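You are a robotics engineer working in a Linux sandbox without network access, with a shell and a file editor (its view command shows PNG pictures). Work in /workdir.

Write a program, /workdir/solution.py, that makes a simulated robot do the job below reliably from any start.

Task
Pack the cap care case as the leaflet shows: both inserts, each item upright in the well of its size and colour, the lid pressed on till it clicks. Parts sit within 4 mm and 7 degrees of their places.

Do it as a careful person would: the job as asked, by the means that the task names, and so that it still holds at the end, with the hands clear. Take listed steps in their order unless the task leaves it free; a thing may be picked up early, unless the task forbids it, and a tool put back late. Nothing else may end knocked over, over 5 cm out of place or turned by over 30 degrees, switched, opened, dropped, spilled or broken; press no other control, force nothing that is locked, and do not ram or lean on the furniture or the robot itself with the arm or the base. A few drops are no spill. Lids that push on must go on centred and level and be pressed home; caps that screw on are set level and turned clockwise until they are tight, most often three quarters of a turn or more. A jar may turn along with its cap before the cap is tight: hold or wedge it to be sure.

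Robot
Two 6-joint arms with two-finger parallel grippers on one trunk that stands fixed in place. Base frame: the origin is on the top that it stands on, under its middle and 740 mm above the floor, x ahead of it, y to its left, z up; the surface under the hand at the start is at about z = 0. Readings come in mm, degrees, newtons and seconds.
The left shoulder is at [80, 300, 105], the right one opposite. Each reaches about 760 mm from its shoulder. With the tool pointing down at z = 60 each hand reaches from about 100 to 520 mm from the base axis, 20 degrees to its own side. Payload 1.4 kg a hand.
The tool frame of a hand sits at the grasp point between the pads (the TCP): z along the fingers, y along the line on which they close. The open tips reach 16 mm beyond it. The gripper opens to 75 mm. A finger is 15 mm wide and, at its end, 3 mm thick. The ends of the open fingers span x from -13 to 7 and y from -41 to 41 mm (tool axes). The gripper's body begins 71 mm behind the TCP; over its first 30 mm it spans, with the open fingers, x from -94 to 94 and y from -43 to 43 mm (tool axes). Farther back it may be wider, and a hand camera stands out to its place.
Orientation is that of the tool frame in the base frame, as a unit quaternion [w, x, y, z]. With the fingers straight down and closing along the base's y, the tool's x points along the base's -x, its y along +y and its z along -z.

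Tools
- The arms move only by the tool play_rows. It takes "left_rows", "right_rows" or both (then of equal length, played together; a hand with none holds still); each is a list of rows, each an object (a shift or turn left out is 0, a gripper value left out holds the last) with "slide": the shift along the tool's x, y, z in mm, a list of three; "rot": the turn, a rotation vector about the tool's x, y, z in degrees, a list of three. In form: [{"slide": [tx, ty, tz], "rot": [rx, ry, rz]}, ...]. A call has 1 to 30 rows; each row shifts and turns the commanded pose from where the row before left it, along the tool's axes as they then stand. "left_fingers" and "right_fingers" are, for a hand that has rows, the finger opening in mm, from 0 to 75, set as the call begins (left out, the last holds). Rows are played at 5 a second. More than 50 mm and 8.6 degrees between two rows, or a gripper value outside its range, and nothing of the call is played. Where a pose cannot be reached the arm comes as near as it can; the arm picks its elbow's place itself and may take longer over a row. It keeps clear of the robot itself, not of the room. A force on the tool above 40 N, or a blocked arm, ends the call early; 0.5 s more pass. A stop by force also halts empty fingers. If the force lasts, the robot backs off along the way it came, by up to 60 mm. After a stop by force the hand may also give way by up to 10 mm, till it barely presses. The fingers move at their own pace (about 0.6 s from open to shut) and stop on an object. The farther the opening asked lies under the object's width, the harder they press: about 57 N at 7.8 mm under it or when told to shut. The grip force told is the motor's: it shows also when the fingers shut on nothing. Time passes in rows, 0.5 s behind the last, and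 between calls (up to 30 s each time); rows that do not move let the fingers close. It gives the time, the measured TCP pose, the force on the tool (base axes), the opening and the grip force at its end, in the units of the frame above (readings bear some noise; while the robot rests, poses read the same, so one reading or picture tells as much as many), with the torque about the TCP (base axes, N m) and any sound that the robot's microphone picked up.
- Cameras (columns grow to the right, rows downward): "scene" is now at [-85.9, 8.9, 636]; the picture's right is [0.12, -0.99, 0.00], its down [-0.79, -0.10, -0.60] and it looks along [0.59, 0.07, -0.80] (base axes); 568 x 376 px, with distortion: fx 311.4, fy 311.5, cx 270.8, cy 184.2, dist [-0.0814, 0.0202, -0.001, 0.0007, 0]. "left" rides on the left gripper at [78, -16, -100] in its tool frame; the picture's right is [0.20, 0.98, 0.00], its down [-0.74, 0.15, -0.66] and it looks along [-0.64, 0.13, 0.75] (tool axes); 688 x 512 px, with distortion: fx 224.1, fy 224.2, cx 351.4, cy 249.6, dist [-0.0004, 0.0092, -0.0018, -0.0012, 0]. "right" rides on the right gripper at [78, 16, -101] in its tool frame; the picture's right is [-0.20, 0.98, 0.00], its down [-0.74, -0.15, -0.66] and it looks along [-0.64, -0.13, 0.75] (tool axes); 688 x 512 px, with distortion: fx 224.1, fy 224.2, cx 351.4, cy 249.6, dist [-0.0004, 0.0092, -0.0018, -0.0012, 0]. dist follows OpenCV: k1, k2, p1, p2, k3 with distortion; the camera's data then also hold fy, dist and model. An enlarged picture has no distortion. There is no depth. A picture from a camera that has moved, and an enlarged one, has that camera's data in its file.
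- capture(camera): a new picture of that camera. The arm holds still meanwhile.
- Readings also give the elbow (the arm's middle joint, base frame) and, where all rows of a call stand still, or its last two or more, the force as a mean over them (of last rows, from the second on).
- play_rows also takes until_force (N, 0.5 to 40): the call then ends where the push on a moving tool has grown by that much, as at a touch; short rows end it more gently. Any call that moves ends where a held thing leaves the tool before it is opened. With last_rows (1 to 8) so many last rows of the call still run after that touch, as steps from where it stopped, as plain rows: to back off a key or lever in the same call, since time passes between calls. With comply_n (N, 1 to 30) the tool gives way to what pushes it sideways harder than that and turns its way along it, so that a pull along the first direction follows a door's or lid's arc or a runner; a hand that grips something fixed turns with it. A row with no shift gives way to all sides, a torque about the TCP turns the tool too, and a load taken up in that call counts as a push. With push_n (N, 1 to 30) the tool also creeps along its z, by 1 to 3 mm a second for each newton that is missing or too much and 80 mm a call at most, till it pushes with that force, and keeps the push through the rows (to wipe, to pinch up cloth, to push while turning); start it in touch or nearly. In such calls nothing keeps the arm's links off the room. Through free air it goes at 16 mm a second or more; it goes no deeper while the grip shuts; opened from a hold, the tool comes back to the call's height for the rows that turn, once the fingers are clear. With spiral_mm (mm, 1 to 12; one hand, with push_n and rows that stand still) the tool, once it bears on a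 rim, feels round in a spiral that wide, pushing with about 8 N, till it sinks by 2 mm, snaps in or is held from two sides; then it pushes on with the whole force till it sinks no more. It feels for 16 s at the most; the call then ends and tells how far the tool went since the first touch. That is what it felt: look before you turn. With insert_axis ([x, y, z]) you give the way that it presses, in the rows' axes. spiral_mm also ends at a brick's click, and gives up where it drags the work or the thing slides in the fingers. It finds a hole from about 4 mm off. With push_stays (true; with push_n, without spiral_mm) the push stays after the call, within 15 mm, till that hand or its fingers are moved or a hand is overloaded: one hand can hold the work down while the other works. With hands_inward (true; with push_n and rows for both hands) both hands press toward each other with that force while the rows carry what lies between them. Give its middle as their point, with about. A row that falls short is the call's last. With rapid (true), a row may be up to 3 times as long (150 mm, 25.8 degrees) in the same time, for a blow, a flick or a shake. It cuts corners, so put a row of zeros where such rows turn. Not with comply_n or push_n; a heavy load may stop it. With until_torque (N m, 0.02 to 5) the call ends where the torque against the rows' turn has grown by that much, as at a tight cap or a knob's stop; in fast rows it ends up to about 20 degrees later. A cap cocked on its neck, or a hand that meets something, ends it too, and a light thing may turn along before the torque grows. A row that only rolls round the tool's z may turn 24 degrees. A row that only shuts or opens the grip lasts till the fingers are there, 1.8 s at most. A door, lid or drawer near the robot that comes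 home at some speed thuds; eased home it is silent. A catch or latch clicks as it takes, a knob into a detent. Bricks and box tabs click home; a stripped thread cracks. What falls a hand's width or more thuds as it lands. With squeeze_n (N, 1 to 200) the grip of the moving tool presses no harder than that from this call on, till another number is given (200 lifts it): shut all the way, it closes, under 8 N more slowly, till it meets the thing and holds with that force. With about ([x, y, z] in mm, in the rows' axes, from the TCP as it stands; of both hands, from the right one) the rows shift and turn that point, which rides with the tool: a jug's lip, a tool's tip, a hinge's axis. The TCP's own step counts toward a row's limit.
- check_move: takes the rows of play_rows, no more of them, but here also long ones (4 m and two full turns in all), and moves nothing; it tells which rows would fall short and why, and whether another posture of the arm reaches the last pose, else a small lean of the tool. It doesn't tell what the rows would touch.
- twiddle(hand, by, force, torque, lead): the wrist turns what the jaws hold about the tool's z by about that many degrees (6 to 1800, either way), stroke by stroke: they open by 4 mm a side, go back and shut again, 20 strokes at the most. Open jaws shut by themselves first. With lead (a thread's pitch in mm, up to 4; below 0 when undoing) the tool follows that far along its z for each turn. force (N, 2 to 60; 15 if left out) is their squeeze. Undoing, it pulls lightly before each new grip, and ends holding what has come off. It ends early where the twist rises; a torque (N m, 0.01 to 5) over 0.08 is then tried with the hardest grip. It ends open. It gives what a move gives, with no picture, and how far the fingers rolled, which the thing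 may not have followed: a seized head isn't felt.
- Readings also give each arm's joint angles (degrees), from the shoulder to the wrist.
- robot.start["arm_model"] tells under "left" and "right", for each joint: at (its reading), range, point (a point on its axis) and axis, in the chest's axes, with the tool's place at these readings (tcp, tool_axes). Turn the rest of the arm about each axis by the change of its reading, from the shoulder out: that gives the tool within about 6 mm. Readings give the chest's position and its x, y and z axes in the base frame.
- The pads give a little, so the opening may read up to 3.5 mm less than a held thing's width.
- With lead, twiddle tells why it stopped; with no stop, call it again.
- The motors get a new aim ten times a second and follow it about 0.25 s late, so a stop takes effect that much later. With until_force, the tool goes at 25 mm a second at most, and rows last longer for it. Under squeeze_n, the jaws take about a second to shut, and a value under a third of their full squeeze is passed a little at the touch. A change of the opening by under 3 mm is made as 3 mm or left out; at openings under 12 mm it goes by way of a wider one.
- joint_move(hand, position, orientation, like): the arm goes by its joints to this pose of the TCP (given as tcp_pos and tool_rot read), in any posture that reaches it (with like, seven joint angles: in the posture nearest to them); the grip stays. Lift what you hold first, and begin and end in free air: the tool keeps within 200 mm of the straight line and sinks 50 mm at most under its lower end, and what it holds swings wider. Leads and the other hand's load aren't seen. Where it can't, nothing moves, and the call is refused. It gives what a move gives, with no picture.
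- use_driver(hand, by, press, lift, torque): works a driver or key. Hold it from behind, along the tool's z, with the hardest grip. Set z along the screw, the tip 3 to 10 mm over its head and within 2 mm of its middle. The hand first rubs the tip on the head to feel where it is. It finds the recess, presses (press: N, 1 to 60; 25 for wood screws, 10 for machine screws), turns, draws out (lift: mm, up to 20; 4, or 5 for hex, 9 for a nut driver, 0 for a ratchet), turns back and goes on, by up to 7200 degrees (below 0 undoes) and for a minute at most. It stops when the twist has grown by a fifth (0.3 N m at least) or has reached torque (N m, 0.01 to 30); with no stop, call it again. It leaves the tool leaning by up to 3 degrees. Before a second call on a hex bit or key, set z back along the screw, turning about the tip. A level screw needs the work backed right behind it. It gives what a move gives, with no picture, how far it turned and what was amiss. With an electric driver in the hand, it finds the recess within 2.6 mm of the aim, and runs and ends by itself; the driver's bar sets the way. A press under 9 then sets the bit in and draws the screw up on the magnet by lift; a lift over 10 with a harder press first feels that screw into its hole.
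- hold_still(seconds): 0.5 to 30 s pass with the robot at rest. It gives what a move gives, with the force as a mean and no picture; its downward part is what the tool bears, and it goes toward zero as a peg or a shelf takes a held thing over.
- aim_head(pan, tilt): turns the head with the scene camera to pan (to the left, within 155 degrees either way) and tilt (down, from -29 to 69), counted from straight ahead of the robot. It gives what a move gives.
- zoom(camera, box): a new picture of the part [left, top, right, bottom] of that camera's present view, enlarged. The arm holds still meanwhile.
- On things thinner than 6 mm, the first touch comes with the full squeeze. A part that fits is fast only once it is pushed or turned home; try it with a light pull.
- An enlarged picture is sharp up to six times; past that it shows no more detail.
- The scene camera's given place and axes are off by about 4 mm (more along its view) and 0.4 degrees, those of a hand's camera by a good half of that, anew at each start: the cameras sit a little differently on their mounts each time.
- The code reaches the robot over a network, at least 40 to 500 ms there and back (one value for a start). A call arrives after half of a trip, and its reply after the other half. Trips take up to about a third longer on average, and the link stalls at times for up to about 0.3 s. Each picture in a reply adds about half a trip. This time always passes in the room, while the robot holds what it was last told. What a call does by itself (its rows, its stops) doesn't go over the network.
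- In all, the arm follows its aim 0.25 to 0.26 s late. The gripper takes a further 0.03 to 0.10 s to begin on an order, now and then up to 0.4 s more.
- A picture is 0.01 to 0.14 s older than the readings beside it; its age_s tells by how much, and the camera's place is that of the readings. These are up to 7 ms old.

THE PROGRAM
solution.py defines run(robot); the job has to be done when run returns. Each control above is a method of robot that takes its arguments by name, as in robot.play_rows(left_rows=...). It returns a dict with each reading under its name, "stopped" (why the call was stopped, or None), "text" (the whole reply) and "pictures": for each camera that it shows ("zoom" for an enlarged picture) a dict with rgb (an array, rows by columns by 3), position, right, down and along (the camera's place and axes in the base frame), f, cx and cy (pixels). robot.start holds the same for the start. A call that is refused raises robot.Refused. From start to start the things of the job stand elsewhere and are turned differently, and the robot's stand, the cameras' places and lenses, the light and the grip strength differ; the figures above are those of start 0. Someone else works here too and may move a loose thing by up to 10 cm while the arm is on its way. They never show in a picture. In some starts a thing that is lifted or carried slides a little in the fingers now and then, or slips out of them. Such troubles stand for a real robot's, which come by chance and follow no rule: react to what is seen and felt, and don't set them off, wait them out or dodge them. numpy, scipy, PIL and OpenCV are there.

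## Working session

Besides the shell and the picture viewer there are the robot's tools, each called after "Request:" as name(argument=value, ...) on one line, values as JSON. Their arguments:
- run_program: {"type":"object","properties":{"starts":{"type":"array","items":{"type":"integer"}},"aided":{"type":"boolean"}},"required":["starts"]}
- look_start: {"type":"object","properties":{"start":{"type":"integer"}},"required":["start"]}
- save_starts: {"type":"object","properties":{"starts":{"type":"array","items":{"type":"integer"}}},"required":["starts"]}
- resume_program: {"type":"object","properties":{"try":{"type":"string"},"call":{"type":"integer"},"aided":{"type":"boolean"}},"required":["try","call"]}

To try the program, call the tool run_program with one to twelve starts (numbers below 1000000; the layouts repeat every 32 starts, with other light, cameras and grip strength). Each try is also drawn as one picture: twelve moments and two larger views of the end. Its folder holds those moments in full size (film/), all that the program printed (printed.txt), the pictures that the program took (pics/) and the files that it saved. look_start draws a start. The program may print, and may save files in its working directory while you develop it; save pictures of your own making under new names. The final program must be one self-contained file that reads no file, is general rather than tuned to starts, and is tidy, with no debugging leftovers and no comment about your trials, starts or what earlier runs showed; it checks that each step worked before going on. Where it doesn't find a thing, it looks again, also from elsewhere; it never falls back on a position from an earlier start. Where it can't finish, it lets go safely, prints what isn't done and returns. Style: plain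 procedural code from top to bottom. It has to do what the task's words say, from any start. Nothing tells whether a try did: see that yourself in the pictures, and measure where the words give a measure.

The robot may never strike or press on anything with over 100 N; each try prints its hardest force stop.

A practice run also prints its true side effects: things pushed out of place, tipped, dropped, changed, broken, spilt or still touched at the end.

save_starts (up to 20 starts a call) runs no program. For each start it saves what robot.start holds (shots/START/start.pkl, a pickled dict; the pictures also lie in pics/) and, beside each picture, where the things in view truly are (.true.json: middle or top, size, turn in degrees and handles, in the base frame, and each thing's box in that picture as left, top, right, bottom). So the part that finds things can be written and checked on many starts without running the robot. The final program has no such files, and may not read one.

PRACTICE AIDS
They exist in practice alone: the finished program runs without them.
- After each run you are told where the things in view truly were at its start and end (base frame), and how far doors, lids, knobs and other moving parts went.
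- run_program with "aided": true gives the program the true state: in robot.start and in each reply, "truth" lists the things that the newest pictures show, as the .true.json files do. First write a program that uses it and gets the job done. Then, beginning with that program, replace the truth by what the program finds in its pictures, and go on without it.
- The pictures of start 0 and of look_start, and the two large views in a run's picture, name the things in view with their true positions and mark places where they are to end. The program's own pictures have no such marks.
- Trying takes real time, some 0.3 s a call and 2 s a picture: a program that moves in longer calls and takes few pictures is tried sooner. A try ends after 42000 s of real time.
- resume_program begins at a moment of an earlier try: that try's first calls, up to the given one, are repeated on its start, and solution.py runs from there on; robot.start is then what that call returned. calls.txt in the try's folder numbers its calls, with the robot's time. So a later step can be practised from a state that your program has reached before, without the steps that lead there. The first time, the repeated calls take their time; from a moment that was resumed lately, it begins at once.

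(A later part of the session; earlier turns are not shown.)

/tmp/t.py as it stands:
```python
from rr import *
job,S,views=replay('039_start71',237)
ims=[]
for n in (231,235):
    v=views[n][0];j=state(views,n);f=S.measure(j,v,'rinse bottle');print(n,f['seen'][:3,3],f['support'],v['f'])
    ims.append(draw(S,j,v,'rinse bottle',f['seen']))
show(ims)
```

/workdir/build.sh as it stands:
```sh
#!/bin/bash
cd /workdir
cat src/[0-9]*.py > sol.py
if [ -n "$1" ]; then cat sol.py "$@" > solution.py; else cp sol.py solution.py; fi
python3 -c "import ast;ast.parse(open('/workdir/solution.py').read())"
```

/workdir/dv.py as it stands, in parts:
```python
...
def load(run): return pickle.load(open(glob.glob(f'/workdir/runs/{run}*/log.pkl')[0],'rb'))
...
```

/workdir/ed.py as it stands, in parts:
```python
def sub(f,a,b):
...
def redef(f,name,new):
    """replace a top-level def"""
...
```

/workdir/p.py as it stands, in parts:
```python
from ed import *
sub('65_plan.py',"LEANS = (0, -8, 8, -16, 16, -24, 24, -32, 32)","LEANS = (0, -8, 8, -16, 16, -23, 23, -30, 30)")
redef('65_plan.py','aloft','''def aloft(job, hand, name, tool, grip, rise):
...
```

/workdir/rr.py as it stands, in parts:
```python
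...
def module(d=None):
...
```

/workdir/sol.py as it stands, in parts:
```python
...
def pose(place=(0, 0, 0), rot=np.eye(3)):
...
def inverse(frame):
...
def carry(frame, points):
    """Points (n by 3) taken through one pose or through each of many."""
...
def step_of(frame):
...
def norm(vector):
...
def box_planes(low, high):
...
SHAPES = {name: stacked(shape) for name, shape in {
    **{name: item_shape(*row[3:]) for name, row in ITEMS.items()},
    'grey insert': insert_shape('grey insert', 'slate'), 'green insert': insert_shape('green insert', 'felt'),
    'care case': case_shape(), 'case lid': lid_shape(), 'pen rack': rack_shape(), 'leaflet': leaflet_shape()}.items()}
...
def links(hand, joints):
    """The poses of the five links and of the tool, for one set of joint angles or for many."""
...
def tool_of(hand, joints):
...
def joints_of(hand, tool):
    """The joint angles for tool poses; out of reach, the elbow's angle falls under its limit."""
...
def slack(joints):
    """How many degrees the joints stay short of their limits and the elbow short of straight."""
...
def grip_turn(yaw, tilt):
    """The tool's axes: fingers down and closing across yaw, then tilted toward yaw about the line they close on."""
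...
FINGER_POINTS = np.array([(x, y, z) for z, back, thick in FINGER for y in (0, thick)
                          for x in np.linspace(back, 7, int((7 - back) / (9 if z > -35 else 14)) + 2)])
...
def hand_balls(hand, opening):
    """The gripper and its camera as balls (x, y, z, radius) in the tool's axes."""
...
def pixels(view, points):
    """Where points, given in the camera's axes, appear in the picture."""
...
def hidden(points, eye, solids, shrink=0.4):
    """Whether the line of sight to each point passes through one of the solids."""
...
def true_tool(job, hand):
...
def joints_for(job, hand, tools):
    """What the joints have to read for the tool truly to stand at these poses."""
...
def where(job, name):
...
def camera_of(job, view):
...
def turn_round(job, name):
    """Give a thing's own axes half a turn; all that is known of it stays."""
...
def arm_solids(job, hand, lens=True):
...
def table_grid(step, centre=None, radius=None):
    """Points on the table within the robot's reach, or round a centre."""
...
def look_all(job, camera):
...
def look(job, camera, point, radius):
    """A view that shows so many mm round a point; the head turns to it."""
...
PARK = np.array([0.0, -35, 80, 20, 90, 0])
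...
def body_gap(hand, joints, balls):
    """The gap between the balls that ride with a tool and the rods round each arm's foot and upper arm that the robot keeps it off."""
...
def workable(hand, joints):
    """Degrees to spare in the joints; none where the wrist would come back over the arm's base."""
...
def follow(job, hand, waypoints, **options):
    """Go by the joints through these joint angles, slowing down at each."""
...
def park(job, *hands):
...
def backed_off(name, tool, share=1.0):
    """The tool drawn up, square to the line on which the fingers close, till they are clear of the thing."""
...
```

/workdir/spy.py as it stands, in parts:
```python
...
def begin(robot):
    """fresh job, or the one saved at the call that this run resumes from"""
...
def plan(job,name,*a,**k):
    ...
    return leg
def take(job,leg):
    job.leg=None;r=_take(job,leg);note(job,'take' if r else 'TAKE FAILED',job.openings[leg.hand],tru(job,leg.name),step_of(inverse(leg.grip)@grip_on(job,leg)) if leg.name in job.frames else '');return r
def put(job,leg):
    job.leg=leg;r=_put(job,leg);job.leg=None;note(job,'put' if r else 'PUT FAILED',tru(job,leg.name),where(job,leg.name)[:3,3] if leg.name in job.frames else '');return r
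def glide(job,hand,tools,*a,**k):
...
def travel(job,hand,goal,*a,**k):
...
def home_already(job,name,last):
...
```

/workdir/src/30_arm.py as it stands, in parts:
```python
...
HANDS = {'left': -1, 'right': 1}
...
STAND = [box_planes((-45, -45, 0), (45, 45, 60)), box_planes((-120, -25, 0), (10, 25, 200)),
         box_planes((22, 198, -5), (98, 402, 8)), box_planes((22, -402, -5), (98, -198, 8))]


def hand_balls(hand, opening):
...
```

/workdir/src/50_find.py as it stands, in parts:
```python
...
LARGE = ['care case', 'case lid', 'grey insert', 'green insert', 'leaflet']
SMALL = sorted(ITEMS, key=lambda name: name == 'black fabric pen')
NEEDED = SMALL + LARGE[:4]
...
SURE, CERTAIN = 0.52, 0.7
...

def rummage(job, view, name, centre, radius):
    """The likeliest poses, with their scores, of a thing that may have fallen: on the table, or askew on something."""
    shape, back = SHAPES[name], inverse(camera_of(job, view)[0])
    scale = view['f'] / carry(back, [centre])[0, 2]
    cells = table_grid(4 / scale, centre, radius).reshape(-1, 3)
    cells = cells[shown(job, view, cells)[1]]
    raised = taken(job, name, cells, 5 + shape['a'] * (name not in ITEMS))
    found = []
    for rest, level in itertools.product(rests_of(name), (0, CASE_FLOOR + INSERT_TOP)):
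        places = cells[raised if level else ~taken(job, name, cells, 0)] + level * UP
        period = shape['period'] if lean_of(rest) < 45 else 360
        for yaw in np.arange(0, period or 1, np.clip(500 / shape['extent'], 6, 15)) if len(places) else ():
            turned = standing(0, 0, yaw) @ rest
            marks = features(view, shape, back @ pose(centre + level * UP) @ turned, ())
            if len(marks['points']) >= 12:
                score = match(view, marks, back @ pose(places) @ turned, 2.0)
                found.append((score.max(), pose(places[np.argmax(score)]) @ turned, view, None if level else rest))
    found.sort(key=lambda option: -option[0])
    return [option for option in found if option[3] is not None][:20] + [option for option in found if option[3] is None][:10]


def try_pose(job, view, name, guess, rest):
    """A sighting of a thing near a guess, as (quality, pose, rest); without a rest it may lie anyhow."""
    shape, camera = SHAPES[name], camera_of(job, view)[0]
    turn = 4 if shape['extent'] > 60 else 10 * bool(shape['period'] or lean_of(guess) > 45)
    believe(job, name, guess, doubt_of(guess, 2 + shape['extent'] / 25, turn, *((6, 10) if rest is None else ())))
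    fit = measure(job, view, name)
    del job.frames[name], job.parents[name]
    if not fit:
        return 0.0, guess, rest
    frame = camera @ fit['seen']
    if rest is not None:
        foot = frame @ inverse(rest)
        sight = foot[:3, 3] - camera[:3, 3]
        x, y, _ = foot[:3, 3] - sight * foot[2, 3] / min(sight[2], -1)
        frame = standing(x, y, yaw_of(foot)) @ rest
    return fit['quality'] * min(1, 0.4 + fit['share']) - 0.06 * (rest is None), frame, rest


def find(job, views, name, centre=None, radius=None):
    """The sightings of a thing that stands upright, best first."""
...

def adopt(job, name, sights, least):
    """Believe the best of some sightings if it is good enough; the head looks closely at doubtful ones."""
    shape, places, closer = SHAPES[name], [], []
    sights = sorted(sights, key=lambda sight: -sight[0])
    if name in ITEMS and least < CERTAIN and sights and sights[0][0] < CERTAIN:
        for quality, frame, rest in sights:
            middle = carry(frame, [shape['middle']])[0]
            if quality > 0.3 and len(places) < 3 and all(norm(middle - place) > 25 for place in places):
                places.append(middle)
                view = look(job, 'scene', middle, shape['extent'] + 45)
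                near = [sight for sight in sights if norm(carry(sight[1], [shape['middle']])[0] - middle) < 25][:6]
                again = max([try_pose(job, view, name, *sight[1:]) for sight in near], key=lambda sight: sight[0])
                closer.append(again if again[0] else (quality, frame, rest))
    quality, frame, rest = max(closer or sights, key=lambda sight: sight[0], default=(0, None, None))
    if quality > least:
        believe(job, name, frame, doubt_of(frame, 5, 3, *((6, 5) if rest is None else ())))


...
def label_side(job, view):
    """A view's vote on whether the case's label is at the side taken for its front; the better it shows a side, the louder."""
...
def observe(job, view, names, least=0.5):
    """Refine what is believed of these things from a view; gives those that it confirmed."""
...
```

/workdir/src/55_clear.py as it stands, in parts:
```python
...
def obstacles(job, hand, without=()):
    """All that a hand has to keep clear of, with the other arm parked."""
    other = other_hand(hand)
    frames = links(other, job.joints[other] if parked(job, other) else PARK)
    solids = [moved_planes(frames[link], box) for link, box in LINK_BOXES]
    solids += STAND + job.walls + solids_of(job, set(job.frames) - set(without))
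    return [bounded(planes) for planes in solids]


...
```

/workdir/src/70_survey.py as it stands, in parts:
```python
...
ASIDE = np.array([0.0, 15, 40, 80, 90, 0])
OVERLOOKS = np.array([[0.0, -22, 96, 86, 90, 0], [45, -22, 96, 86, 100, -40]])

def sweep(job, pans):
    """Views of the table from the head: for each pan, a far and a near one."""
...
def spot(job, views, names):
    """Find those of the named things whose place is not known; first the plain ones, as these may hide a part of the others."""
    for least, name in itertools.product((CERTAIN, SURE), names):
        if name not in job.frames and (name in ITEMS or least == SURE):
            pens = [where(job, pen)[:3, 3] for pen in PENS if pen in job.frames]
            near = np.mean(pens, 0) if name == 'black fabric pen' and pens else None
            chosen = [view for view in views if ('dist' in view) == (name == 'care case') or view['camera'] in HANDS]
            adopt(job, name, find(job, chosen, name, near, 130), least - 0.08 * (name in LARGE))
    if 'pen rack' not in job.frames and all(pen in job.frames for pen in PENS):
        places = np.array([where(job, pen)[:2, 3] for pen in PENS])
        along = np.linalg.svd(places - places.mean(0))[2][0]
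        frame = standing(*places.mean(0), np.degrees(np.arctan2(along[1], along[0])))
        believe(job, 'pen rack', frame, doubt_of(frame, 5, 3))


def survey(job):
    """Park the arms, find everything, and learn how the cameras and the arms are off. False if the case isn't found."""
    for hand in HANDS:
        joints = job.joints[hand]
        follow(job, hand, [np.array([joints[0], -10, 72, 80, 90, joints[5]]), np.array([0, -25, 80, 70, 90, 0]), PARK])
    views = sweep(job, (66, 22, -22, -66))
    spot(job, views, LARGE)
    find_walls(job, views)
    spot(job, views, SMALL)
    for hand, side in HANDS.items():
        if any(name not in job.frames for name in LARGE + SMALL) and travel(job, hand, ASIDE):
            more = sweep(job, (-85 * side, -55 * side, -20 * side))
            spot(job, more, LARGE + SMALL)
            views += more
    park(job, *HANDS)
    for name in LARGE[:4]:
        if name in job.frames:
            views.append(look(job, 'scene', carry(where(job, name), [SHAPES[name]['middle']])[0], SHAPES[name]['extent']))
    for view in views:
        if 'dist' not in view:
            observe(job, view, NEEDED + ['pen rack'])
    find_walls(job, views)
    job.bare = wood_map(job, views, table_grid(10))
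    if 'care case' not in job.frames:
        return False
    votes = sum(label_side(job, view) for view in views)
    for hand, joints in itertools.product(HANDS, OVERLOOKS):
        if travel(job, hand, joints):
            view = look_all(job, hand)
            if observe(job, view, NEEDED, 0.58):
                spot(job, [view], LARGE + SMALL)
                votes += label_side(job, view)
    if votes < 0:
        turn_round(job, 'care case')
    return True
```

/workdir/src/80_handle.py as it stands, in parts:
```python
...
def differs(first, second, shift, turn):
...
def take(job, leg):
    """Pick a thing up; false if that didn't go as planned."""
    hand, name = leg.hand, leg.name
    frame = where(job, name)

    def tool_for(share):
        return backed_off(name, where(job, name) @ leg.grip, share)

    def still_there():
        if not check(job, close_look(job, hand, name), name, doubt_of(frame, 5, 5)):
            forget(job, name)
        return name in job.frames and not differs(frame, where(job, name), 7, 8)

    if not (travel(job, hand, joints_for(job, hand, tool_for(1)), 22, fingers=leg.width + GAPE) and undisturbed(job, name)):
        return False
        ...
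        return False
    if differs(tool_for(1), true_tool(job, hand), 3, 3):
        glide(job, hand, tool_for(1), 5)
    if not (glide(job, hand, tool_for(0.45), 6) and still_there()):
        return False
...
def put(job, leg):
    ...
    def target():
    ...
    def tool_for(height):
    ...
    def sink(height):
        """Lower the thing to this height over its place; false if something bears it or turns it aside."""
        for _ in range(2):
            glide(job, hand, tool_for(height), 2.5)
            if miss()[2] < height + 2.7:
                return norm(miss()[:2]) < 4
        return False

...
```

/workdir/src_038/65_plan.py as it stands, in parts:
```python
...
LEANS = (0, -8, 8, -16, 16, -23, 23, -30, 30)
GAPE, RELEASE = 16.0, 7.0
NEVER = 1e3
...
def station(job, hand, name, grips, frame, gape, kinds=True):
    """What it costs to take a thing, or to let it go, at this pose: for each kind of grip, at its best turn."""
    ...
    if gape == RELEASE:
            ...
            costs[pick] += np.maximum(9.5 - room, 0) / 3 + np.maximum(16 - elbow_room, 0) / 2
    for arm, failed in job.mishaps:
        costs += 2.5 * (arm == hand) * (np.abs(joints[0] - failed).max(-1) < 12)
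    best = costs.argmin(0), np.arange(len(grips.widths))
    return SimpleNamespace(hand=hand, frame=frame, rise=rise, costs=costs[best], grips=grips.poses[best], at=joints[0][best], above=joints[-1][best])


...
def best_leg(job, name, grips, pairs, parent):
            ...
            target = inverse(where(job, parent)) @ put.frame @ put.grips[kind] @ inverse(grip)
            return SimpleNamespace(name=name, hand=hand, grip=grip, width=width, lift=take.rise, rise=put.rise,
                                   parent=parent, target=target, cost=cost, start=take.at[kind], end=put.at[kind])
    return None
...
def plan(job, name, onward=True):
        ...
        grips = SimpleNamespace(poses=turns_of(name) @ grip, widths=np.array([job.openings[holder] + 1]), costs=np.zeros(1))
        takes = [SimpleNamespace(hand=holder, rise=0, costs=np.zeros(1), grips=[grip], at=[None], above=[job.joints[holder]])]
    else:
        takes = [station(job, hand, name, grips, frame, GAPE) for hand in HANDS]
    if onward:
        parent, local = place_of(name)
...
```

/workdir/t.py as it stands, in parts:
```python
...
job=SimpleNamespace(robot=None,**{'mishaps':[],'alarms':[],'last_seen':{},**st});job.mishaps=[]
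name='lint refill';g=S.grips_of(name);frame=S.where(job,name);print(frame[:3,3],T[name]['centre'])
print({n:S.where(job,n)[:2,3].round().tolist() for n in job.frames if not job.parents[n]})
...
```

```bash
cd /workdir && sed -i "s/,T\[name\]\['centre'\])/)/" t.py && OMP_NUM_THREADS=1 python t.py; sed -n 328,345p runs/037_start89/notes.txt | cut -c1-190
```

```text
runs/037_start89/snap310.pkl ['grey insert', 'green insert', 'balm jar', 'paste jar', 'wax jar', 'proofer bottle', 'rinse bottle', 'wash bottle', 'stain soap', 'felt brush', 'sweatband tape', 'suede eraser']
[ 137.4 -363.5    0. ]
{'care case': [343.0, -254.0], 'case lid': [534.0, 203.0], 'leaflet': [571.0, -362.0], 'lint refill': [137.0, -364.0], 'teal fabric pen': [351.0, -603.0], 'purple fabric pen': [354.0, -558.0], 'red fabric pen': [360.0, -468.0], 'black fabric pen': [357.0, -513.0], 'pen rack': [355.0, -535.0]}
0 -38 0 [-16.   9. 131.  76. 102. -15.] c 1.9 body [1. 3. 5.] clear -1.0
0 -30 0 [-17.   1. 134.  73. 100. -17.] c 1.3 body [-1.  2.  6.] clear -1.0
0 -22 0 [-19.  -8. 136.  71.  99. -20.] c 0.8 body [-2.  2.  7.] clear -2.0
0 -12 0 [-22. -18. 140.  69.  96. -24.] c 0.4 body [-3.  2.  8.] clear -3.0
0 0 0 [-28. -31. 144.  67.  92. -30.] c 0.2 body [-1.  4. 10.] clear -1.0
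0 -30 1 [-17.   0. 133.  75. 100. -17.] c 1.6 body [0. 3. 7.] clear 0.0
0 -22 1 [-19.  -8. 135.  73.  99. -20.] c 1.0 body [-1.  3.  8.] clear -1.0
0 -12 1 [-22. -19. 139.  70.  96. -24.] c 0.5 body [-2.  4. 10.] clear -2.0
0 0 1 [-28. -31. 143.  68.  92. -30.] c 0.3 body [ 0.  6. 10.] clear 0.0
1 -38 0 [ -7.   6. 134.  75. 105. -20.] c 1.6 body [ 6.  8. 11.] clear -2.0
1 -30 0 [ -9.  -2. 136.  73. 103. -23.] c 1.1 body [ 7. 11. 12.] clear 4.0
1 -22 0 [-11. -10. 138.  71. 101. -27.] c 0.8 body [ 9. 12. 11.] clear 9.0
1 -12 0 [-15. -21. 141.  69.  98. -32.] c 0.5 body [3. 6. 9.] clear 3.0
1 -30 1 [ -9.  -3. 135.  74. 103. -23.] c 1.5 body [ 8. 11. 11.] clear 8.0
1 -22 1 [-11. -11. 138.  72. 101. -27.] c 1.0 body [10. 12. 10.] clear 10.0
1 -12 1 [-15. -21. 140.  70.  98. -32.] c 0.6 body [4. 7. 9.] clear 4.0
2 -38 0 [  2.   3. 138.  73. 108. -25.] c 1.4 body [ 7. 11. 12.] clear -1.0
2 -30 0 [  0.  -6. 139.  72. 106. -29.] c 1.0 body [ 6.  8. 11.] clear 6.0
2 -22 0 [ -3. -14. 141.  71. 103. -34.] c 0.8 body [1. 5. 9.] clear 1.0
2 -38 1 [  2.   2. 137.  75. 108. -25.] c 1.7 body [ 9. 11. 12.] clear 4.0
2 -30 1 [  0.  -6. 139.  73. 106. -29.] c 1.4 body [ 7.  9. 11.] clear 7.0
2 -22 1 [ -3. -15. 140.  72. 103. -34.] c 1.1 body [ 2.  6. 10.] clear 2.0
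3 -38 0 [ 12.  -2. 142.  72. 111. -29.] c 1.2 body [-1.  0.  3.] clear -1.0
3 -38 1 [ 12.  -2. 141.  74. 111. -29.] c 1.5 body [-1.  1.  4.] clear -1.0
3 -30 1 [  9. -11. 142.  73. 108. -35.] c 1.4 body [-4.  0.  5.] clear -4.0
18 -12 1 [-62. -20. 139.  70.  87.  25.] c 0.5 body [-3.  6.  9.] clear -3.0
18 0 1 [-55. -32. 143.  68.  92.  33.] c 0.3 body [-3.  5.  8.] clear -3.0
19 8 0 [-46. -39. 146.  66.  96.  27.] c 0.1 body [-3.  6. 14.] clear -3.0
19 16 0 [-38. -48. 148.  66. 101.  33.] c 0.2 body [-1.  5. 11.] clear -1.0
19 -12 1 [-55. -18. 138.  70.  88.  17.] c 0.5 body [-4.  7. 17.] clear -4.0
19 0 1 [-51. -31. 142.  67.  92.  22.] c 0.2 body [-3.  7. 16.] clear -3.0
19 8 1 [-46. -40. 145.  67.  96.  27.] c 0.2 body [-1.  9. 15.] clear -1.0
19 16 1 [-38. -48. 147.  67. 101.  33.] c 0.2 body [ 0.  7. 13.] clear 0.0
20 -30 1 [-51.   2. 130.  76.  88.   6.] c 1.8 body [-3.  7. 10.] clear -3.0
20 -22 1 [-50.  -6. 133.  73.  88.   7.] c 1.1 body [-3.  4.  9.] clear -3.0
21 -30 0 [-43.   4. 130.  75.  91.  -0.] c 1.5 body [-4. -1.  2.] clear -4.0
21 -30 1 [-43.   3. 130.  76.  91.  -0.] c 1.9 body [-3. -0.  3.] clear -3.0
('right', np.float64(5.2941291135709765), array([-11.2, -10.3, 138.4,  70.9, 101.1, -26.9]), 'green insert')
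[310] PLAN lint refill right  tilt -12 lean 0 w 34 cost 2.1 green insert [51.5 61.1 -0. ] 1s None [ 137.4 -363.5    0. ]
[310]   doubt 7.2
[312]   check right lint refill 0.91/1.0 [-3.4  1.5  0.  -0.   0.  -0. ] cam 0.8
[314]   check right lint refill 0.91/1.0 [-0.   0.4  0.   0.   0.  -0. ] cam 0.7
[315] TEXT right hand out of reach, approached as far as the arm can: row 4 (row 4: the arm would meet the robot's body; short by 5.0 mm and 0.0 degrees)
[315]   glide err [ 2.8 -0.  -5.1 -0.  -0.2  0.1]
[316]   check right lint refill 0.90/0.9 [ 0.1  0.2  0.   0.  -0.   0. ] cam 0.6
[317] TEXT right hand out of reach, approached as far as the arm can: row 1 (row 1: the arm would meet the robot's body; short by 6.0 mm and 0.0 degrees)
[317]   glide err [  6.   -0.5 -22.7  -0.   -0.3   0.1]
[318] TEXT right hand out of reach, approached as far as the arm can: row 1 (row 1: the arm would meet the robot's body; short by 5.0 mm and 0.0 degrees)
[318]   glide err [  6.1  -0.5 -22.7  -0.   -0.3   0.1]
[319] TEXT right hand out of reach, approached as far as the arm can: row 1 (row 1: the arm would meet the robot's body; short by 6.0 mm and 0.0 degrees)
[319]   glide err [  6.1  -0.5 -22.7  -0.   -0.1   0.1]
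[321]   glide err [ 1.  -0.2  1.5  0.1  0.4  0.2]
[321] TAKE FAILED 50.3 None [ 15.5  -0.8 -60.3   0.1   0.3   0.2]
[321] PLAN lint refill right  tilt -0 lean 0 w 34 cost 4.8 green insert [51.5 61.1 -0. ] 0s None [ 134.1 -361.4    0. ]
[321]   doubt 1.7
[323]   check right lint refill 0.93/0.6 [ 0.2 -0.2 -0.  -0.  -0.   0. ] cam 0.9
```

```bash
cd /workdir && cat > e21.py <<'E'


def run(robot):
    job,res=begin(robot);hand='left';name='sweatband tape'
    frame=where(job,name);park(job,'right')
    j0=np.array([85,10,80,50,90,0.])
    for op in (56,49):
      follow(job,hand,[np.array([0,-25,80,70,90,0]),j0] if op==56 else [j0],fingers=op)
      for tilt,lev in ((38,23.5),(44,23.5),(50,23.5),(50,28.5),(57,26)):
        line=''
        for yaw in np.arange(232.5,310,7.5):
            turn=grip_turn(yaw,tilt);tool=frame@pose([0,0,lev-(FINGER_POINTS@turn[2]).min()],turn)
            T=np.array([backed_off(name,tool,s) for s in np.linspace(1.5,0,13)]);J=joints_for(job,hand,T)
            if slack(J).min()<0: line+=f' {yaw:.0f}:lim';continue
            js=np.vstack([np.linspace(joints_of(hand,job.aims[hand]),J[0],11),J[1:]]);P=tool_of(hand,js);P[0]=job.aims[hand]
            rows=[dict(slide=s[:3].tolist(),rot=s[3:].tolist()) for s in step_of(inverse(P[:-1])@P[1:])]
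            t=job.robot.check_move(**{hand+'_rows':rows})['text']
            import re
            m=re.findall(r'row (\d+)',t)
            line+=f" {yaw:.0f}:{'ok' if not m else m[0]}({body_gap(hand,J,hand_balls(hand,op)).min():.0f})"
        print(op,tilt,lev,line)
    print(t)
E
./build.sh spy.py e21.py; echo "039_start71 407" > resume.txt
```

```text
(no output)
```

Request:
resume_program(try="039_start71", call=407, aided=true)

```text
start 71: the program ran to its end; ended at 695 s after 113 calls; force stops 0; side effects: none; picture: runs/040_start71/film.png
truly, at the start (base frame, mm): care case middle [235.0, 140.0, 16.0], turned -90.0 degrees; grey insert middle [410.0, -175.0, 21.0], turned -90.0 degrees; wash bottle middle [372.0, 223.0, 39.0], turned -163.0 degrees; rinse bottle middle [338.0, 352.0, 39.0], turned 157.0 degrees; proofer bottle middle [122.0, 505.0, 39.0], turned 160.0 degrees; wax jar middle [231.0, 365.0, 22.0], turned -122.0 degrees; paste jar middle [385.0, 286.0, 22.0], turned 120.0 degrees; balm jar middle [236.0, 517.0, 22.0], turned -163.0 degrees; green insert middle [428.0, -350.0, 21.0], turned -93.0 degrees; red fabric pen middle [267.0, -117.0, 44.0], turned -94.0 degrees; black fabric pen middle [264.0, -162.0, 44.0], turned -94.0 degrees; purple fabric pen middle [261.0, -207.0, 44.0], turned -94.0 degrees; teal fabric pen middle [259.0, -252.0, 44.0], turned -94.0 degrees; suede eraser middle [390.0, -18.0, 22.0], turned -47.0 degrees; sweatband tape middle [-9.0, -231.0, 21.0], turned 159.0 degrees; felt brush middle [133.0, -77.0, 22.0], turned 78.0 degrees
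truly, at the end (base frame, mm): care case middle [235.0, 140.0, 16.0], turned -90.0 degrees; grey insert middle [236.0, 215.0, 27.0], turned -90.0 degrees; wash bottle middle [174.0, 257.0, 45.0], turned -134.0 degrees; rinse bottle middle [235.0, 257.0, 45.0], turned 96.0 degrees; proofer bottle middle [297.0, 257.0, 45.0], turned 70.0 degrees; wax jar middle [174.0, 173.0, 28.0], turned -167.0 degrees; paste jar middle [235.0, 173.0, 28.0], turned 74.0 degrees; balm jar middle [297.0, 173.0, 28.0], turned 137.0 degrees; green insert middle [235.0, 65.0, 27.0], turned -90.0 degrees; suede eraser middle [390.0, -18.0, 22.0], turned -47.0 degrees; sweatband tape middle [-9.0, -231.0, 21.0], turned 159.0 degrees; felt brush middle [173.0, 14.0, 28.0], turned 90.0 degrees; stain soap middle [235.0, 14.0, 28.0], turned -90.0 degrees; lint refill middle [192.0, -305.0, 30.0], turned 36.0 degrees; case lid middle [459.0, 570.0, 47.0], turned -112.0 degrees
56 38 23.5  232:9(-43) 240:9(-41) 248:9(-37) 255:9(-31) 262:10(-25) 270:10(-18) 278:9(-14) 285:8(-16) 292:8(-20) 300:7(-23) 308:7(-25)
56 44 23.5  232:9(-35) 240:9(-31) 248:10(-26) 255:10(-20) 262:10(-14) 270:12(-6) 278:21(-3) 285:20(-7) 292:8(-10) 300:8(-13) 308:8(-17)
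56 50 23.5  232:10(-26) 240:10(-21) 248:10(-15) 255:13(-9) 262:22(-2) 270:22(-1) 278:21(-2) 285:20(-1) 292:20(-1) 300:9(-2) 308:8(-8)
56 50 28.5  232:10(-26) 240:10(-21) 248:11(-15) 255:15(-9) 262:ok(-1) 270:ok(1) 278:22(0) 285:21(1) 292:21(0) 300:9(-4) 308:8(-10)
56 57 26  232:10(-15) 240:14(-9) 248:ok(-2) 255:22(2) 262:22(1) 270:22(-0) 278:15(-1) 285:10(-1) 292:10(-0) 300:10(1) 308:10(2)
49 38 23.5  232:9(-41) 240:9(-39) 248:9(-35) 255:9(-30) 262:10(-25) 270:10(-18) 278:9(-14) 285:8(-17) 292:8(-20) 300:8(-23) 308:8(-26)
49 44 23.5  232:9(-33) 240:10(-29) 248:10(-25) 255:10(-19) 262:10(-13) 270:13(-7) 278:ok(-4) 285:ok(-7) 292:9(-10) 300:8(-12) 308:8(-18)
49 50 23.5  232:10(-24) 240:10(-19) 248:11(-14) 255:16(-8) 262:ok(-2) 270:ok(2) 278:ok(2) 285:ok(2) 292:21(1) 300:16(-3) 308:8(-8)
49 50 28.5  232:10(-24) 240:10(-19) 248:11(-14) 255:17(-8) 262:ok(-1) 270:ok(4) 278:ok(4) 285:ok(3) 292:22(1) 300:17(-5) 308:8(-10)
49 57 26  232:11(-13) 240:17(-8) 248:ok(-1) 255:ok(4) 262:ok(4) 270:21(3) 278:14(2) 285:10(2) 292:10(3) 300:10(4) 308:10(3)
left hand would fall short: row 10, 12, 13, 14, 15, 16, 17, 18, 19, 20, 21, 22 (row 10: the arm would meet the robot's body; short by 14.0 mm and 4.0 degrees; no clear posture reaches the last pose from here; it does with the tool turned by [9.0, 21.0, -19.0] degrees about the base axes)
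```

```bash
cd /workdir && cat ed.py; cat > t.py <<'E'
from rr import *
S=SimpleNamespace(**module())
st,T=pickle.load(open('runs/039_start71/snap407.pkl','rb'))
job=SimpleNamespace(robot=None,**st)
lens=job.lenses['right']
g=S.table_grid(25);g=g[:16][:,14:40]
for J in ([0,-30,112,86,90,100],[10,-38,112,86,90,105],[-10,-35,105,86,100,105],[0,-22,96,86,90,100],[-30,-22,96,86,90,100]):
    job.joints['right']=np.array(J,float);job.openings['right']=75
    cam=S.where(job,'right');print(J,'tcp',S.true_tool(job,'right')[:3,3],'cam',cam[:3,3],cam[:3,2],S.workable('right',np.array(J,float)),S.body_gap('right',np.array(J,float),S.hand_balls('right',75)))
    pts=g.reshape(-1,3)+[0,0,40];loc=S.carry(S.inverse(cam),pts);px=S.pixels(lens,loc)
    ok=(px[:,0]>15)&(px[:,0]<673)&(px[:,1]>15)&(px[:,1]<497)&(loc[:,2]>0)
    hid=S.hidden(pts,cam[:3,3],S.arm_solids(job,'right',False),-4)
    job.joints['right']=S.PARK.copy()
    head=S.hidden(pts,np.array([-100,-40,640.]),S.arm_solids(job,'right'),-8)
    m=np.where(ok&~hid,np.where(head,'O','.'),np.where(head,'X',' ')).reshape(g.shape[:2])
    for r,x in zip(m[::-1][3:,::-1],g[::-1,0,0][3:]): print(f'{x:4.0f}',''.join(r))
print(g[0,::-1,1][[0,-1]])
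E
OMP_NUM_THREADS=1 python t.py
```

```text
def sub(f,a,b):
    f='/workdir/src/'+f;s=open(f).read();assert s.count(a)==1,(f,s.count(a),a);open(f,'w').write(s.replace(a,b))
def redef(f,name,new):
    """replace a top-level def"""
    import re
    f='/workdir/src/'+f;s=open(f).read();i=s.index('\ndef '+name+'(')+1
    m=re.search(r'\n\n\n(?=\S)|\n*\Z',s[i:]);open(f,'w').write(s[:i]+new.strip('\n')+s[i+m.start():])
[0, -30, 112, 86, 90, 100] tcp [ 237.6 -255.6  194.8] cam [ 240.7 -182.2  303.3] [-0.  -0.6 -0.8] 2.0 84.69260563824128
 250          .................
 225          .................
 200         ..................
 175         .......  .........
 150         .......XXXXX..... 
 125        .......OOXXXX  ... 
 100        .......OOXXXXX     
  75         ......XXXXXXXX    
  50         ......XXXXXXXXXX  
  25          .....XXXXXXXXXXXX
   0           ....   XXXXXXXXX
 -25           ....    XXXXXXXX
 -50            ....    XXXXXXX
[10, -38, 112, 86, 90, 105] tcp [ 216.1 -226.7  218.1] cam [ 197.9 -158.1  328.2] [ 0.1 -0.6 -0.8] 2.0 81.10639018852568
 250        ...................
 225        .................. 
 200        .................. 
 175        .......   .......  
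 150       ........ XXXXX ...  
 125       ........OXXXXX      
 100       ........OXXXXXX     
  75       ........XXXXXXXX    
  50        .......XXXXXXXXXX  
  25         ......XXXXXXXXXXXX
   0          .....   XXXXXXXXX
 -25           .....   XXXXXXXX
 -50            ....    XXXXXXX
[-10, -35, 105, 86, 100, 105] tcp [ 244.6 -319.6  244.2] cam [ 252.4 -232.4  341.6] [-0.1 -0.7 -0.7] 2.0 105.49788090246258
 250            ...............
 225           ................
 200           ................
 175           .........  .....
 150           .....OOOOX  ....
 125           ....OOOOOX    ..
 100            ...XOOOOXX    .
  75            ...XXXXOXXX    
  50            ...XXXXXXXXXX  
  25             ..XXXXXXXXXXXX
   0             ..   XXXXXXXXX
 -25             ..    XXXXXXXX
 -50              .     XXXXXXX
[0, -22, 96, 86, 90, 100] tcp [ 286.3 -255.8  254. ] cam [ 274.6 -182.4  361.9] [ 0.1 -0.6 -0.8] 2.0 126.94159507469217
 250         ........ .........
 225        .........    ......
 200        .........       ...
 175        ..........        .
 150        ........OOXXX      
 125        .......OOOXXX      
 100         ......OOOOXXX     
  75          .....XXXXXXXX    
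  50           ....XXXXXXXXXX  
  25           ....XXXXXXXXXXXX
   0            ...   XXXXXXXXX
 -25             ..    XXXXXXXX
 -50              ..    XXXXXXX
[-30, -22, 96, 86, 90, 100] tcp [ 277.  -379.2  253.7] cam [ 303.5 -310.5  362.1] [-0.2 -0.6 -0.8] 2.0 126.9415950746922
 250           ................
 225           ................
 200           .........  .....
 175           .........   ....
 150           .....OOOOX   ...
 125           ....OOOOOX   ...
 100           ....OXOOOXX   ..
  75            ...XXXOXXXX   .
  50            .. XXXXXXXXXX  
  25            .. XXXXXXXXXXXX
   0            ..    XXXXXXXXX
 -25            ..     XXXXXXXX
 -50            .       XXXXXXX
[  75 -550]
```

```bash
cd /workdir && cat > t.py <<'E'
from rr import *
S=SimpleNamespace(**module())
st,T=pickle.load(open('runs/039_start71/snap407.pkl','rb'))
job=SimpleNamespace(robot=None,**st);job.errors[:]=0
lens=job.lenses['right']
g=S.table_grid(12).reshape(-1,3);g=g[(g[:,0]<200)&(g[:,0]>-30)&(g[:,1]<-200)&(g[:,1]>-520)]
g=g[(S.norm(g[:,:2]-[60,-300])>70)&~((abs(g[:,0]-60)<52)&(abs(g[:,1]+300)<116))]
def headhid(J):
    job.joints['right']=np.array(J,float);return S.hidden(g+[0,0,35],np.array([-100,-50,640.]),S.arm_solids(job,'right'),-12)
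hid=headhid(S.PARK)&headhid(S.ASIDE);print(hid.sum(),g[hid].min(0),g[hid].max(0))
pts=np.vstack([g[hid]+[dx,dy,z] for z in (5,42) for dx,dy in((15,0),(-15,0),(0,15),(0,-15))])
rng=np.random.default_rng(0);res=[]
Js=np.round(rng.uniform([-40,-50,70,50,50,-115],[70,20,130,84,130,115],(15000,6))/5)*5
ok=(S.workable('right',Js)>2)
F=S.links('right',Js);b=S.hand_balls('right',75);P=S.carry(F[-1],b[:,:3])
ok&=(P[...,2].min(1)>130)&((P[...,1]-b[:,3]).min(1)>-405)&(S.body_gap('right',Js,b)>40)
for J in Js[ok]:
    job.joints['right']=J;job.openings['right']=75
    cam=S.where(job,'right');loc=S.carry(S.inverse(cam),pts);px=S.pixels(lens,loc)
    o=(px[:,0]>25)&(px[:,0]<663)&(px[:,1]>25)&(px[:,1]<487)&(loc[:,2]>0)
    if o.mean()<.5: continue
    o&=~S.hidden(pts,cam[:3,3],S.arm_solids(job,'right',False),-3)
    res.append((o.mean(),J,cam[:3,3],S.true_tool(job,'right')[:3,3]))
res.sort(key=lambda r:-r[0])
for r in res[:10]: print(round(r[0],2),*r[1:])
E
OMP_NUM_THREADS=1 python t.py
```

```text
65 [  58 -432    0] [ 166 -264    0]
1.0 [ -5. -10.  90.  85.  85.  75.] [ 293.1 -192.   338.9] [ 319.1 -265.6  235.8]
1.0 [-15. -10.  85.  80.  70.  70.] [ 298.8 -223.4  390.3] [ 348.5 -278.2  284.1]
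1.0 [ 25.  15.  70.  85. 105.  95.] [364.9 -47.7 280.4] [ 398.9 -142.7  199.6]
1.0 [-15.   0.  85.  85.  65.  60.] [ 313.3 -232.1  358.8] [ 351.2 -269.5  240.9]
1.0 [  5. -10. 100.  75. 100.  85.] [ 315.2 -166.8  272.5] [ 336.7 -261.5  187. ]
1.0 [ -5.   5.  90.  80. 100.  90.] [ 390.8 -219.   249.2] [ 373.8 -312.9  161.9]
1.0 [  5.  -5.  85.  85. 100.  90.] [ 334.3 -166.   320.1] [ 349.  -260.2  232.6]
1.0 [ 25.  -0.  95.  80. 120. 105.] [333.7 -99.  225. ] [ 352.8 -214.6  170.1]
1.0 [ 20. -10.  90.  80. 110. 100.] [ 311.8 -114.   314.7] [ 343.7 -213.9  238.9]
1.0 [-35. -40. 105.  75.  60.  65.] [ 190.  -226.6  386.9] [ 258.6 -295.4  301.5]
```

```bash
cd /workdir && cp -r src src_040 && cat > e_tmp.py <<'E'
from ed import *
sub('30_arm.py',"""         box_planes((22, 198, -5), (98, 402, 8)), box_planes((22, -402, -5), (98, -198, 8))]
""","""         box_planes((22, 198, -5), (98, 402, 8)), box_planes((22, -402, -5), (98, -198, 8))]
MAST = box_planes((-200, -40, 150), (-80, 40, 700))
""")
sub('55_clear.py',"solids += STAND + job.walls +","solids += STAND + [MAST] + job.walls +")
sub('65_plan.py',"GAPE, RELEASE = 16.0, 7.0","GAPE, SLIM, RELEASE = 16.0, 9.0, 7.0  # by how much the fingers open wider than a thing")
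sub('65_plan.py',"""    for arm, failed in job.mishaps:
        costs += 2.5 * (arm == hand) * (np.abs(joints[0] - failed).max(-1) < 12)
""","""    costs += 2.5 * sum(np.abs(joints[0] - failed).max(-1) < 12 for arm, failed in job.mishaps if arm == hand) ** 2
""")
sub('65_plan.py',"SimpleNamespace(hand=hand, frame=frame, rise=rise, costs=costs[best], grips=grips.poses[best], at=joints[0][best], above=joints[-1][best])",
"""SimpleNamespace(hand=hand, frame=frame, rise=rise, gape=gape, costs=costs[best], grips=grips.poses[best],
                           at=joints[0][best], above=joints[-1][best])""")
sub('65_plan.py',"width=width, lift=take.rise, rise=put.rise,\n                                   parent=parent, target","width=width, gape=take.gape, lift=take.rise,\n                                   rise=put.rise, parent=parent, target")
sub('65_plan.py',"SimpleNamespace(hand=holder, rise=0, costs","SimpleNamespace(hand=holder, rise=0, gape=0, costs")
sub('65_plan.py',"""        takes = [station(job, hand, name, grips, frame, GAPE) for hand in HANDS]
""","""        for gape in (GAPE, SLIM):
            takes = [station(job, hand, name, grips, frame, gape) for hand in HANDS]
            if min(take.costs.min() for take in takes) < 6:
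                break
""")
s=open('src/80_handle.py').read()
i=s.index('def take(');j=s.index('def put(')
t=s[i:j].replace('leg.width + GAPE','opening').replace("""    hand, name = leg.hand, leg.name
    frame = where(job, name)
""","""    hand, name = leg.hand, leg.name
    frame, opening = where(job, name), leg.width + leg.gape
""").replace("""    if differs(tool_for(1), true_tool(job, hand), 3, 3):
        glide(job, hand, tool_for(1), 5)
""","""    for _ in range(2):
        if differs(tool_for(1), true_tool(job, hand), leg.gape / 5, 3):
            glide(job, hand, tool_for(1), 5)
""")
open('src/80_handle.py','w').write(s[:i]+t+s[j:])

sub('50_find.py','''def adopt(job, name, sights, least):
    """Believe the best of some sightings if it is good enough; the head looks closely at doubtful ones."""''','''def adopt(job, camera, name, sights, least):
    """Believe the best of a camera's sightings if it is good enough; the camera looks closely at doubtful ones."""''')
sub('50_find.py',"view = look(job, 'scene', middle, shape['extent'] + 45)","view = look(job, camera, middle, shape['extent'] + 45)")
sub('70_survey.py',"adopt(job, name, find(job, chosen, name, near, 130), least - 0.08 * (name in LARGE))","adopt(job, views[0]['camera'], name, find(job, chosen, name, near, 130), least - 0.08 * (name in LARGE))")
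sub('70_survey.py',"[45, -22, 96, 86, 100, -40]])","[45, -22, 96, 86, 100, -40], [-5, -10, 90, 84, 85, 75]])")
sub('70_survey.py',"""    for hand, joints in itertools.product(HANDS, OVERLOOKS):
        if travel(job, hand, joints):
            view = look_all(job, hand)
            if observe(job, view, NEEDED, 0.58):
                spot(job, [view], LARGE + SMALL)
                votes += label_side(job, view)
""","""    for hand in HANDS:
        known = False
        for joints in OVERLOOKS:
            if travel(job, hand, joints):
                view = look_all(job, hand)
                known |= bool(observe(job, view, NEEDED, 0.58))
                if known:
                    spot(job, [view], LARGE + SMALL)
                    votes += label_side(job, view)
""")
redef('90_run.py','search','''
def lookouts(job, name, last):
    """Views in which to seek a thing: near its last place, all round, with each arm out of the way, and from the hands."""
    if last is not None:
        yield [look(job, 'scene', carry(last, [SHAPES[name]['middle']])[0] * [1, 1, 0], 150 + SHAPES[name]['extent'])]
    yield sweep(job, (66, 22, -22, -66))
    for hand, side in HANDS.items():
        if travel(job, hand, ASIDE):
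            yield sweep(job, (-85 * side, -55 * side, -20 * side))
    for hand, joints in itertools.product(HANDS, OVERLOOKS):
        if travel(job, hand, joints):
            yield [look_all(job, hand)]


def search(job, name):
    """Find a thing that is not where it was believed to be, whether it stands or has fallen."""
    last = job.last_seen.pop(name, None)
    park(job, *HANDS)
    if home_already(job, name, last):
        return True
    for views in lookouts(job, name, last):
        sights = find(job, views, name)
        if max([sight[0] for sight in sights], default=0) < CERTAIN:
            options = [option for view in views for option in rummage(job, view, name)]
            sights += [try_pose(job, view, name, frame, rest) for _, frame, view, rest in options]
        adopt(job, views[0]['camera'], name, sights, SURE)
        if name in job.frames:
            break
    if name == 'care case' and name in job.frames and last is not None and where(job, name)[:3, 0] @ last[:3, 0] < 0:
        turn_round(job, name)
    return name in job.frames
''')
sub('50_find.py','''def rummage(job, view, name, centre, radius):''','''def rummage(job, view, name):''')
sub('50_find.py','''    shape, back = SHAPES[name], inverse(camera_of(job, view)[0])
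    scale = view['f'] / carry(back, [centre])[0, 2]
    cells = table_grid(4 / scale, centre, radius).reshape(-1, 3)
''','''    shape, camera = SHAPES[name], camera_of(job, view)[0]
    rows, columns = view['rgb'].shape[:2]
    sight = camera[:3, :3] @ [columns / 2 - view['cx'], rows / 2 - view['cy'], view['f']]
    pixel = -camera[2, 3] / sight[2]
    back, centre = inverse(camera), camera[:3, 3] + pixel * sight
    cells = table_grid(4 * pixel, centre, 250).reshape(-1, 3)
''')
E
python e_tmp.py && ./build.sh spy.py e19.py && cat > t.py <<'E'
from rr import *
S=SimpleNamespace(**module())
st,T=pickle.load(open('runs/039_start71/snap407.pkl','rb'))
job=SimpleNamespace(robot=None,**st);name='sweatband tape'
for i in range(4):
    t=time.time();leg=S.plan(job,name);print(leg and (leg.hand,leg.cost,leg.start,leg.parent,leg.gape,leg.target[:3,3],leg.grip[2,3]),time.time()-t)
    if leg: job.mishaps.append((leg.hand,leg.start))
E
OMP_NUM_THREADS=1 python t.py
```

```text
('left', np.float64(9.576322831037192), array([100.1,  28.6,  96.6,   2.5,  99.5,   6.8]), None, 9.0, array([ 50., 620.,   0.]), np.float64(44.14691285681748)) 6.337137937545776
('left', np.float64(9.77736750158272), array([103.3,  30.6,  92.5,   7.8, 113.1,  19.3]), None, 9.0, array([ 50., 620.,   0.]), np.float64(44.14691285681748)) 5.768596410751343
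('left', np.float64(12.076322831037192), array([100.1,  28.6,  96.6,   2.5,  99.5,   6.8]), None, 9.0, array([ 50., 620.,   0.]), np.float64(44.14691285681748)) 5.91387939453125
('left', np.float64(12.27736750158272), array([103.3,  30.6,  92.5,   7.8, 113.1,  19.3]), None, 9.0, array([ 50., 620.,   0.]), np.float64(44.14691285681748)) 4.715022563934326
```

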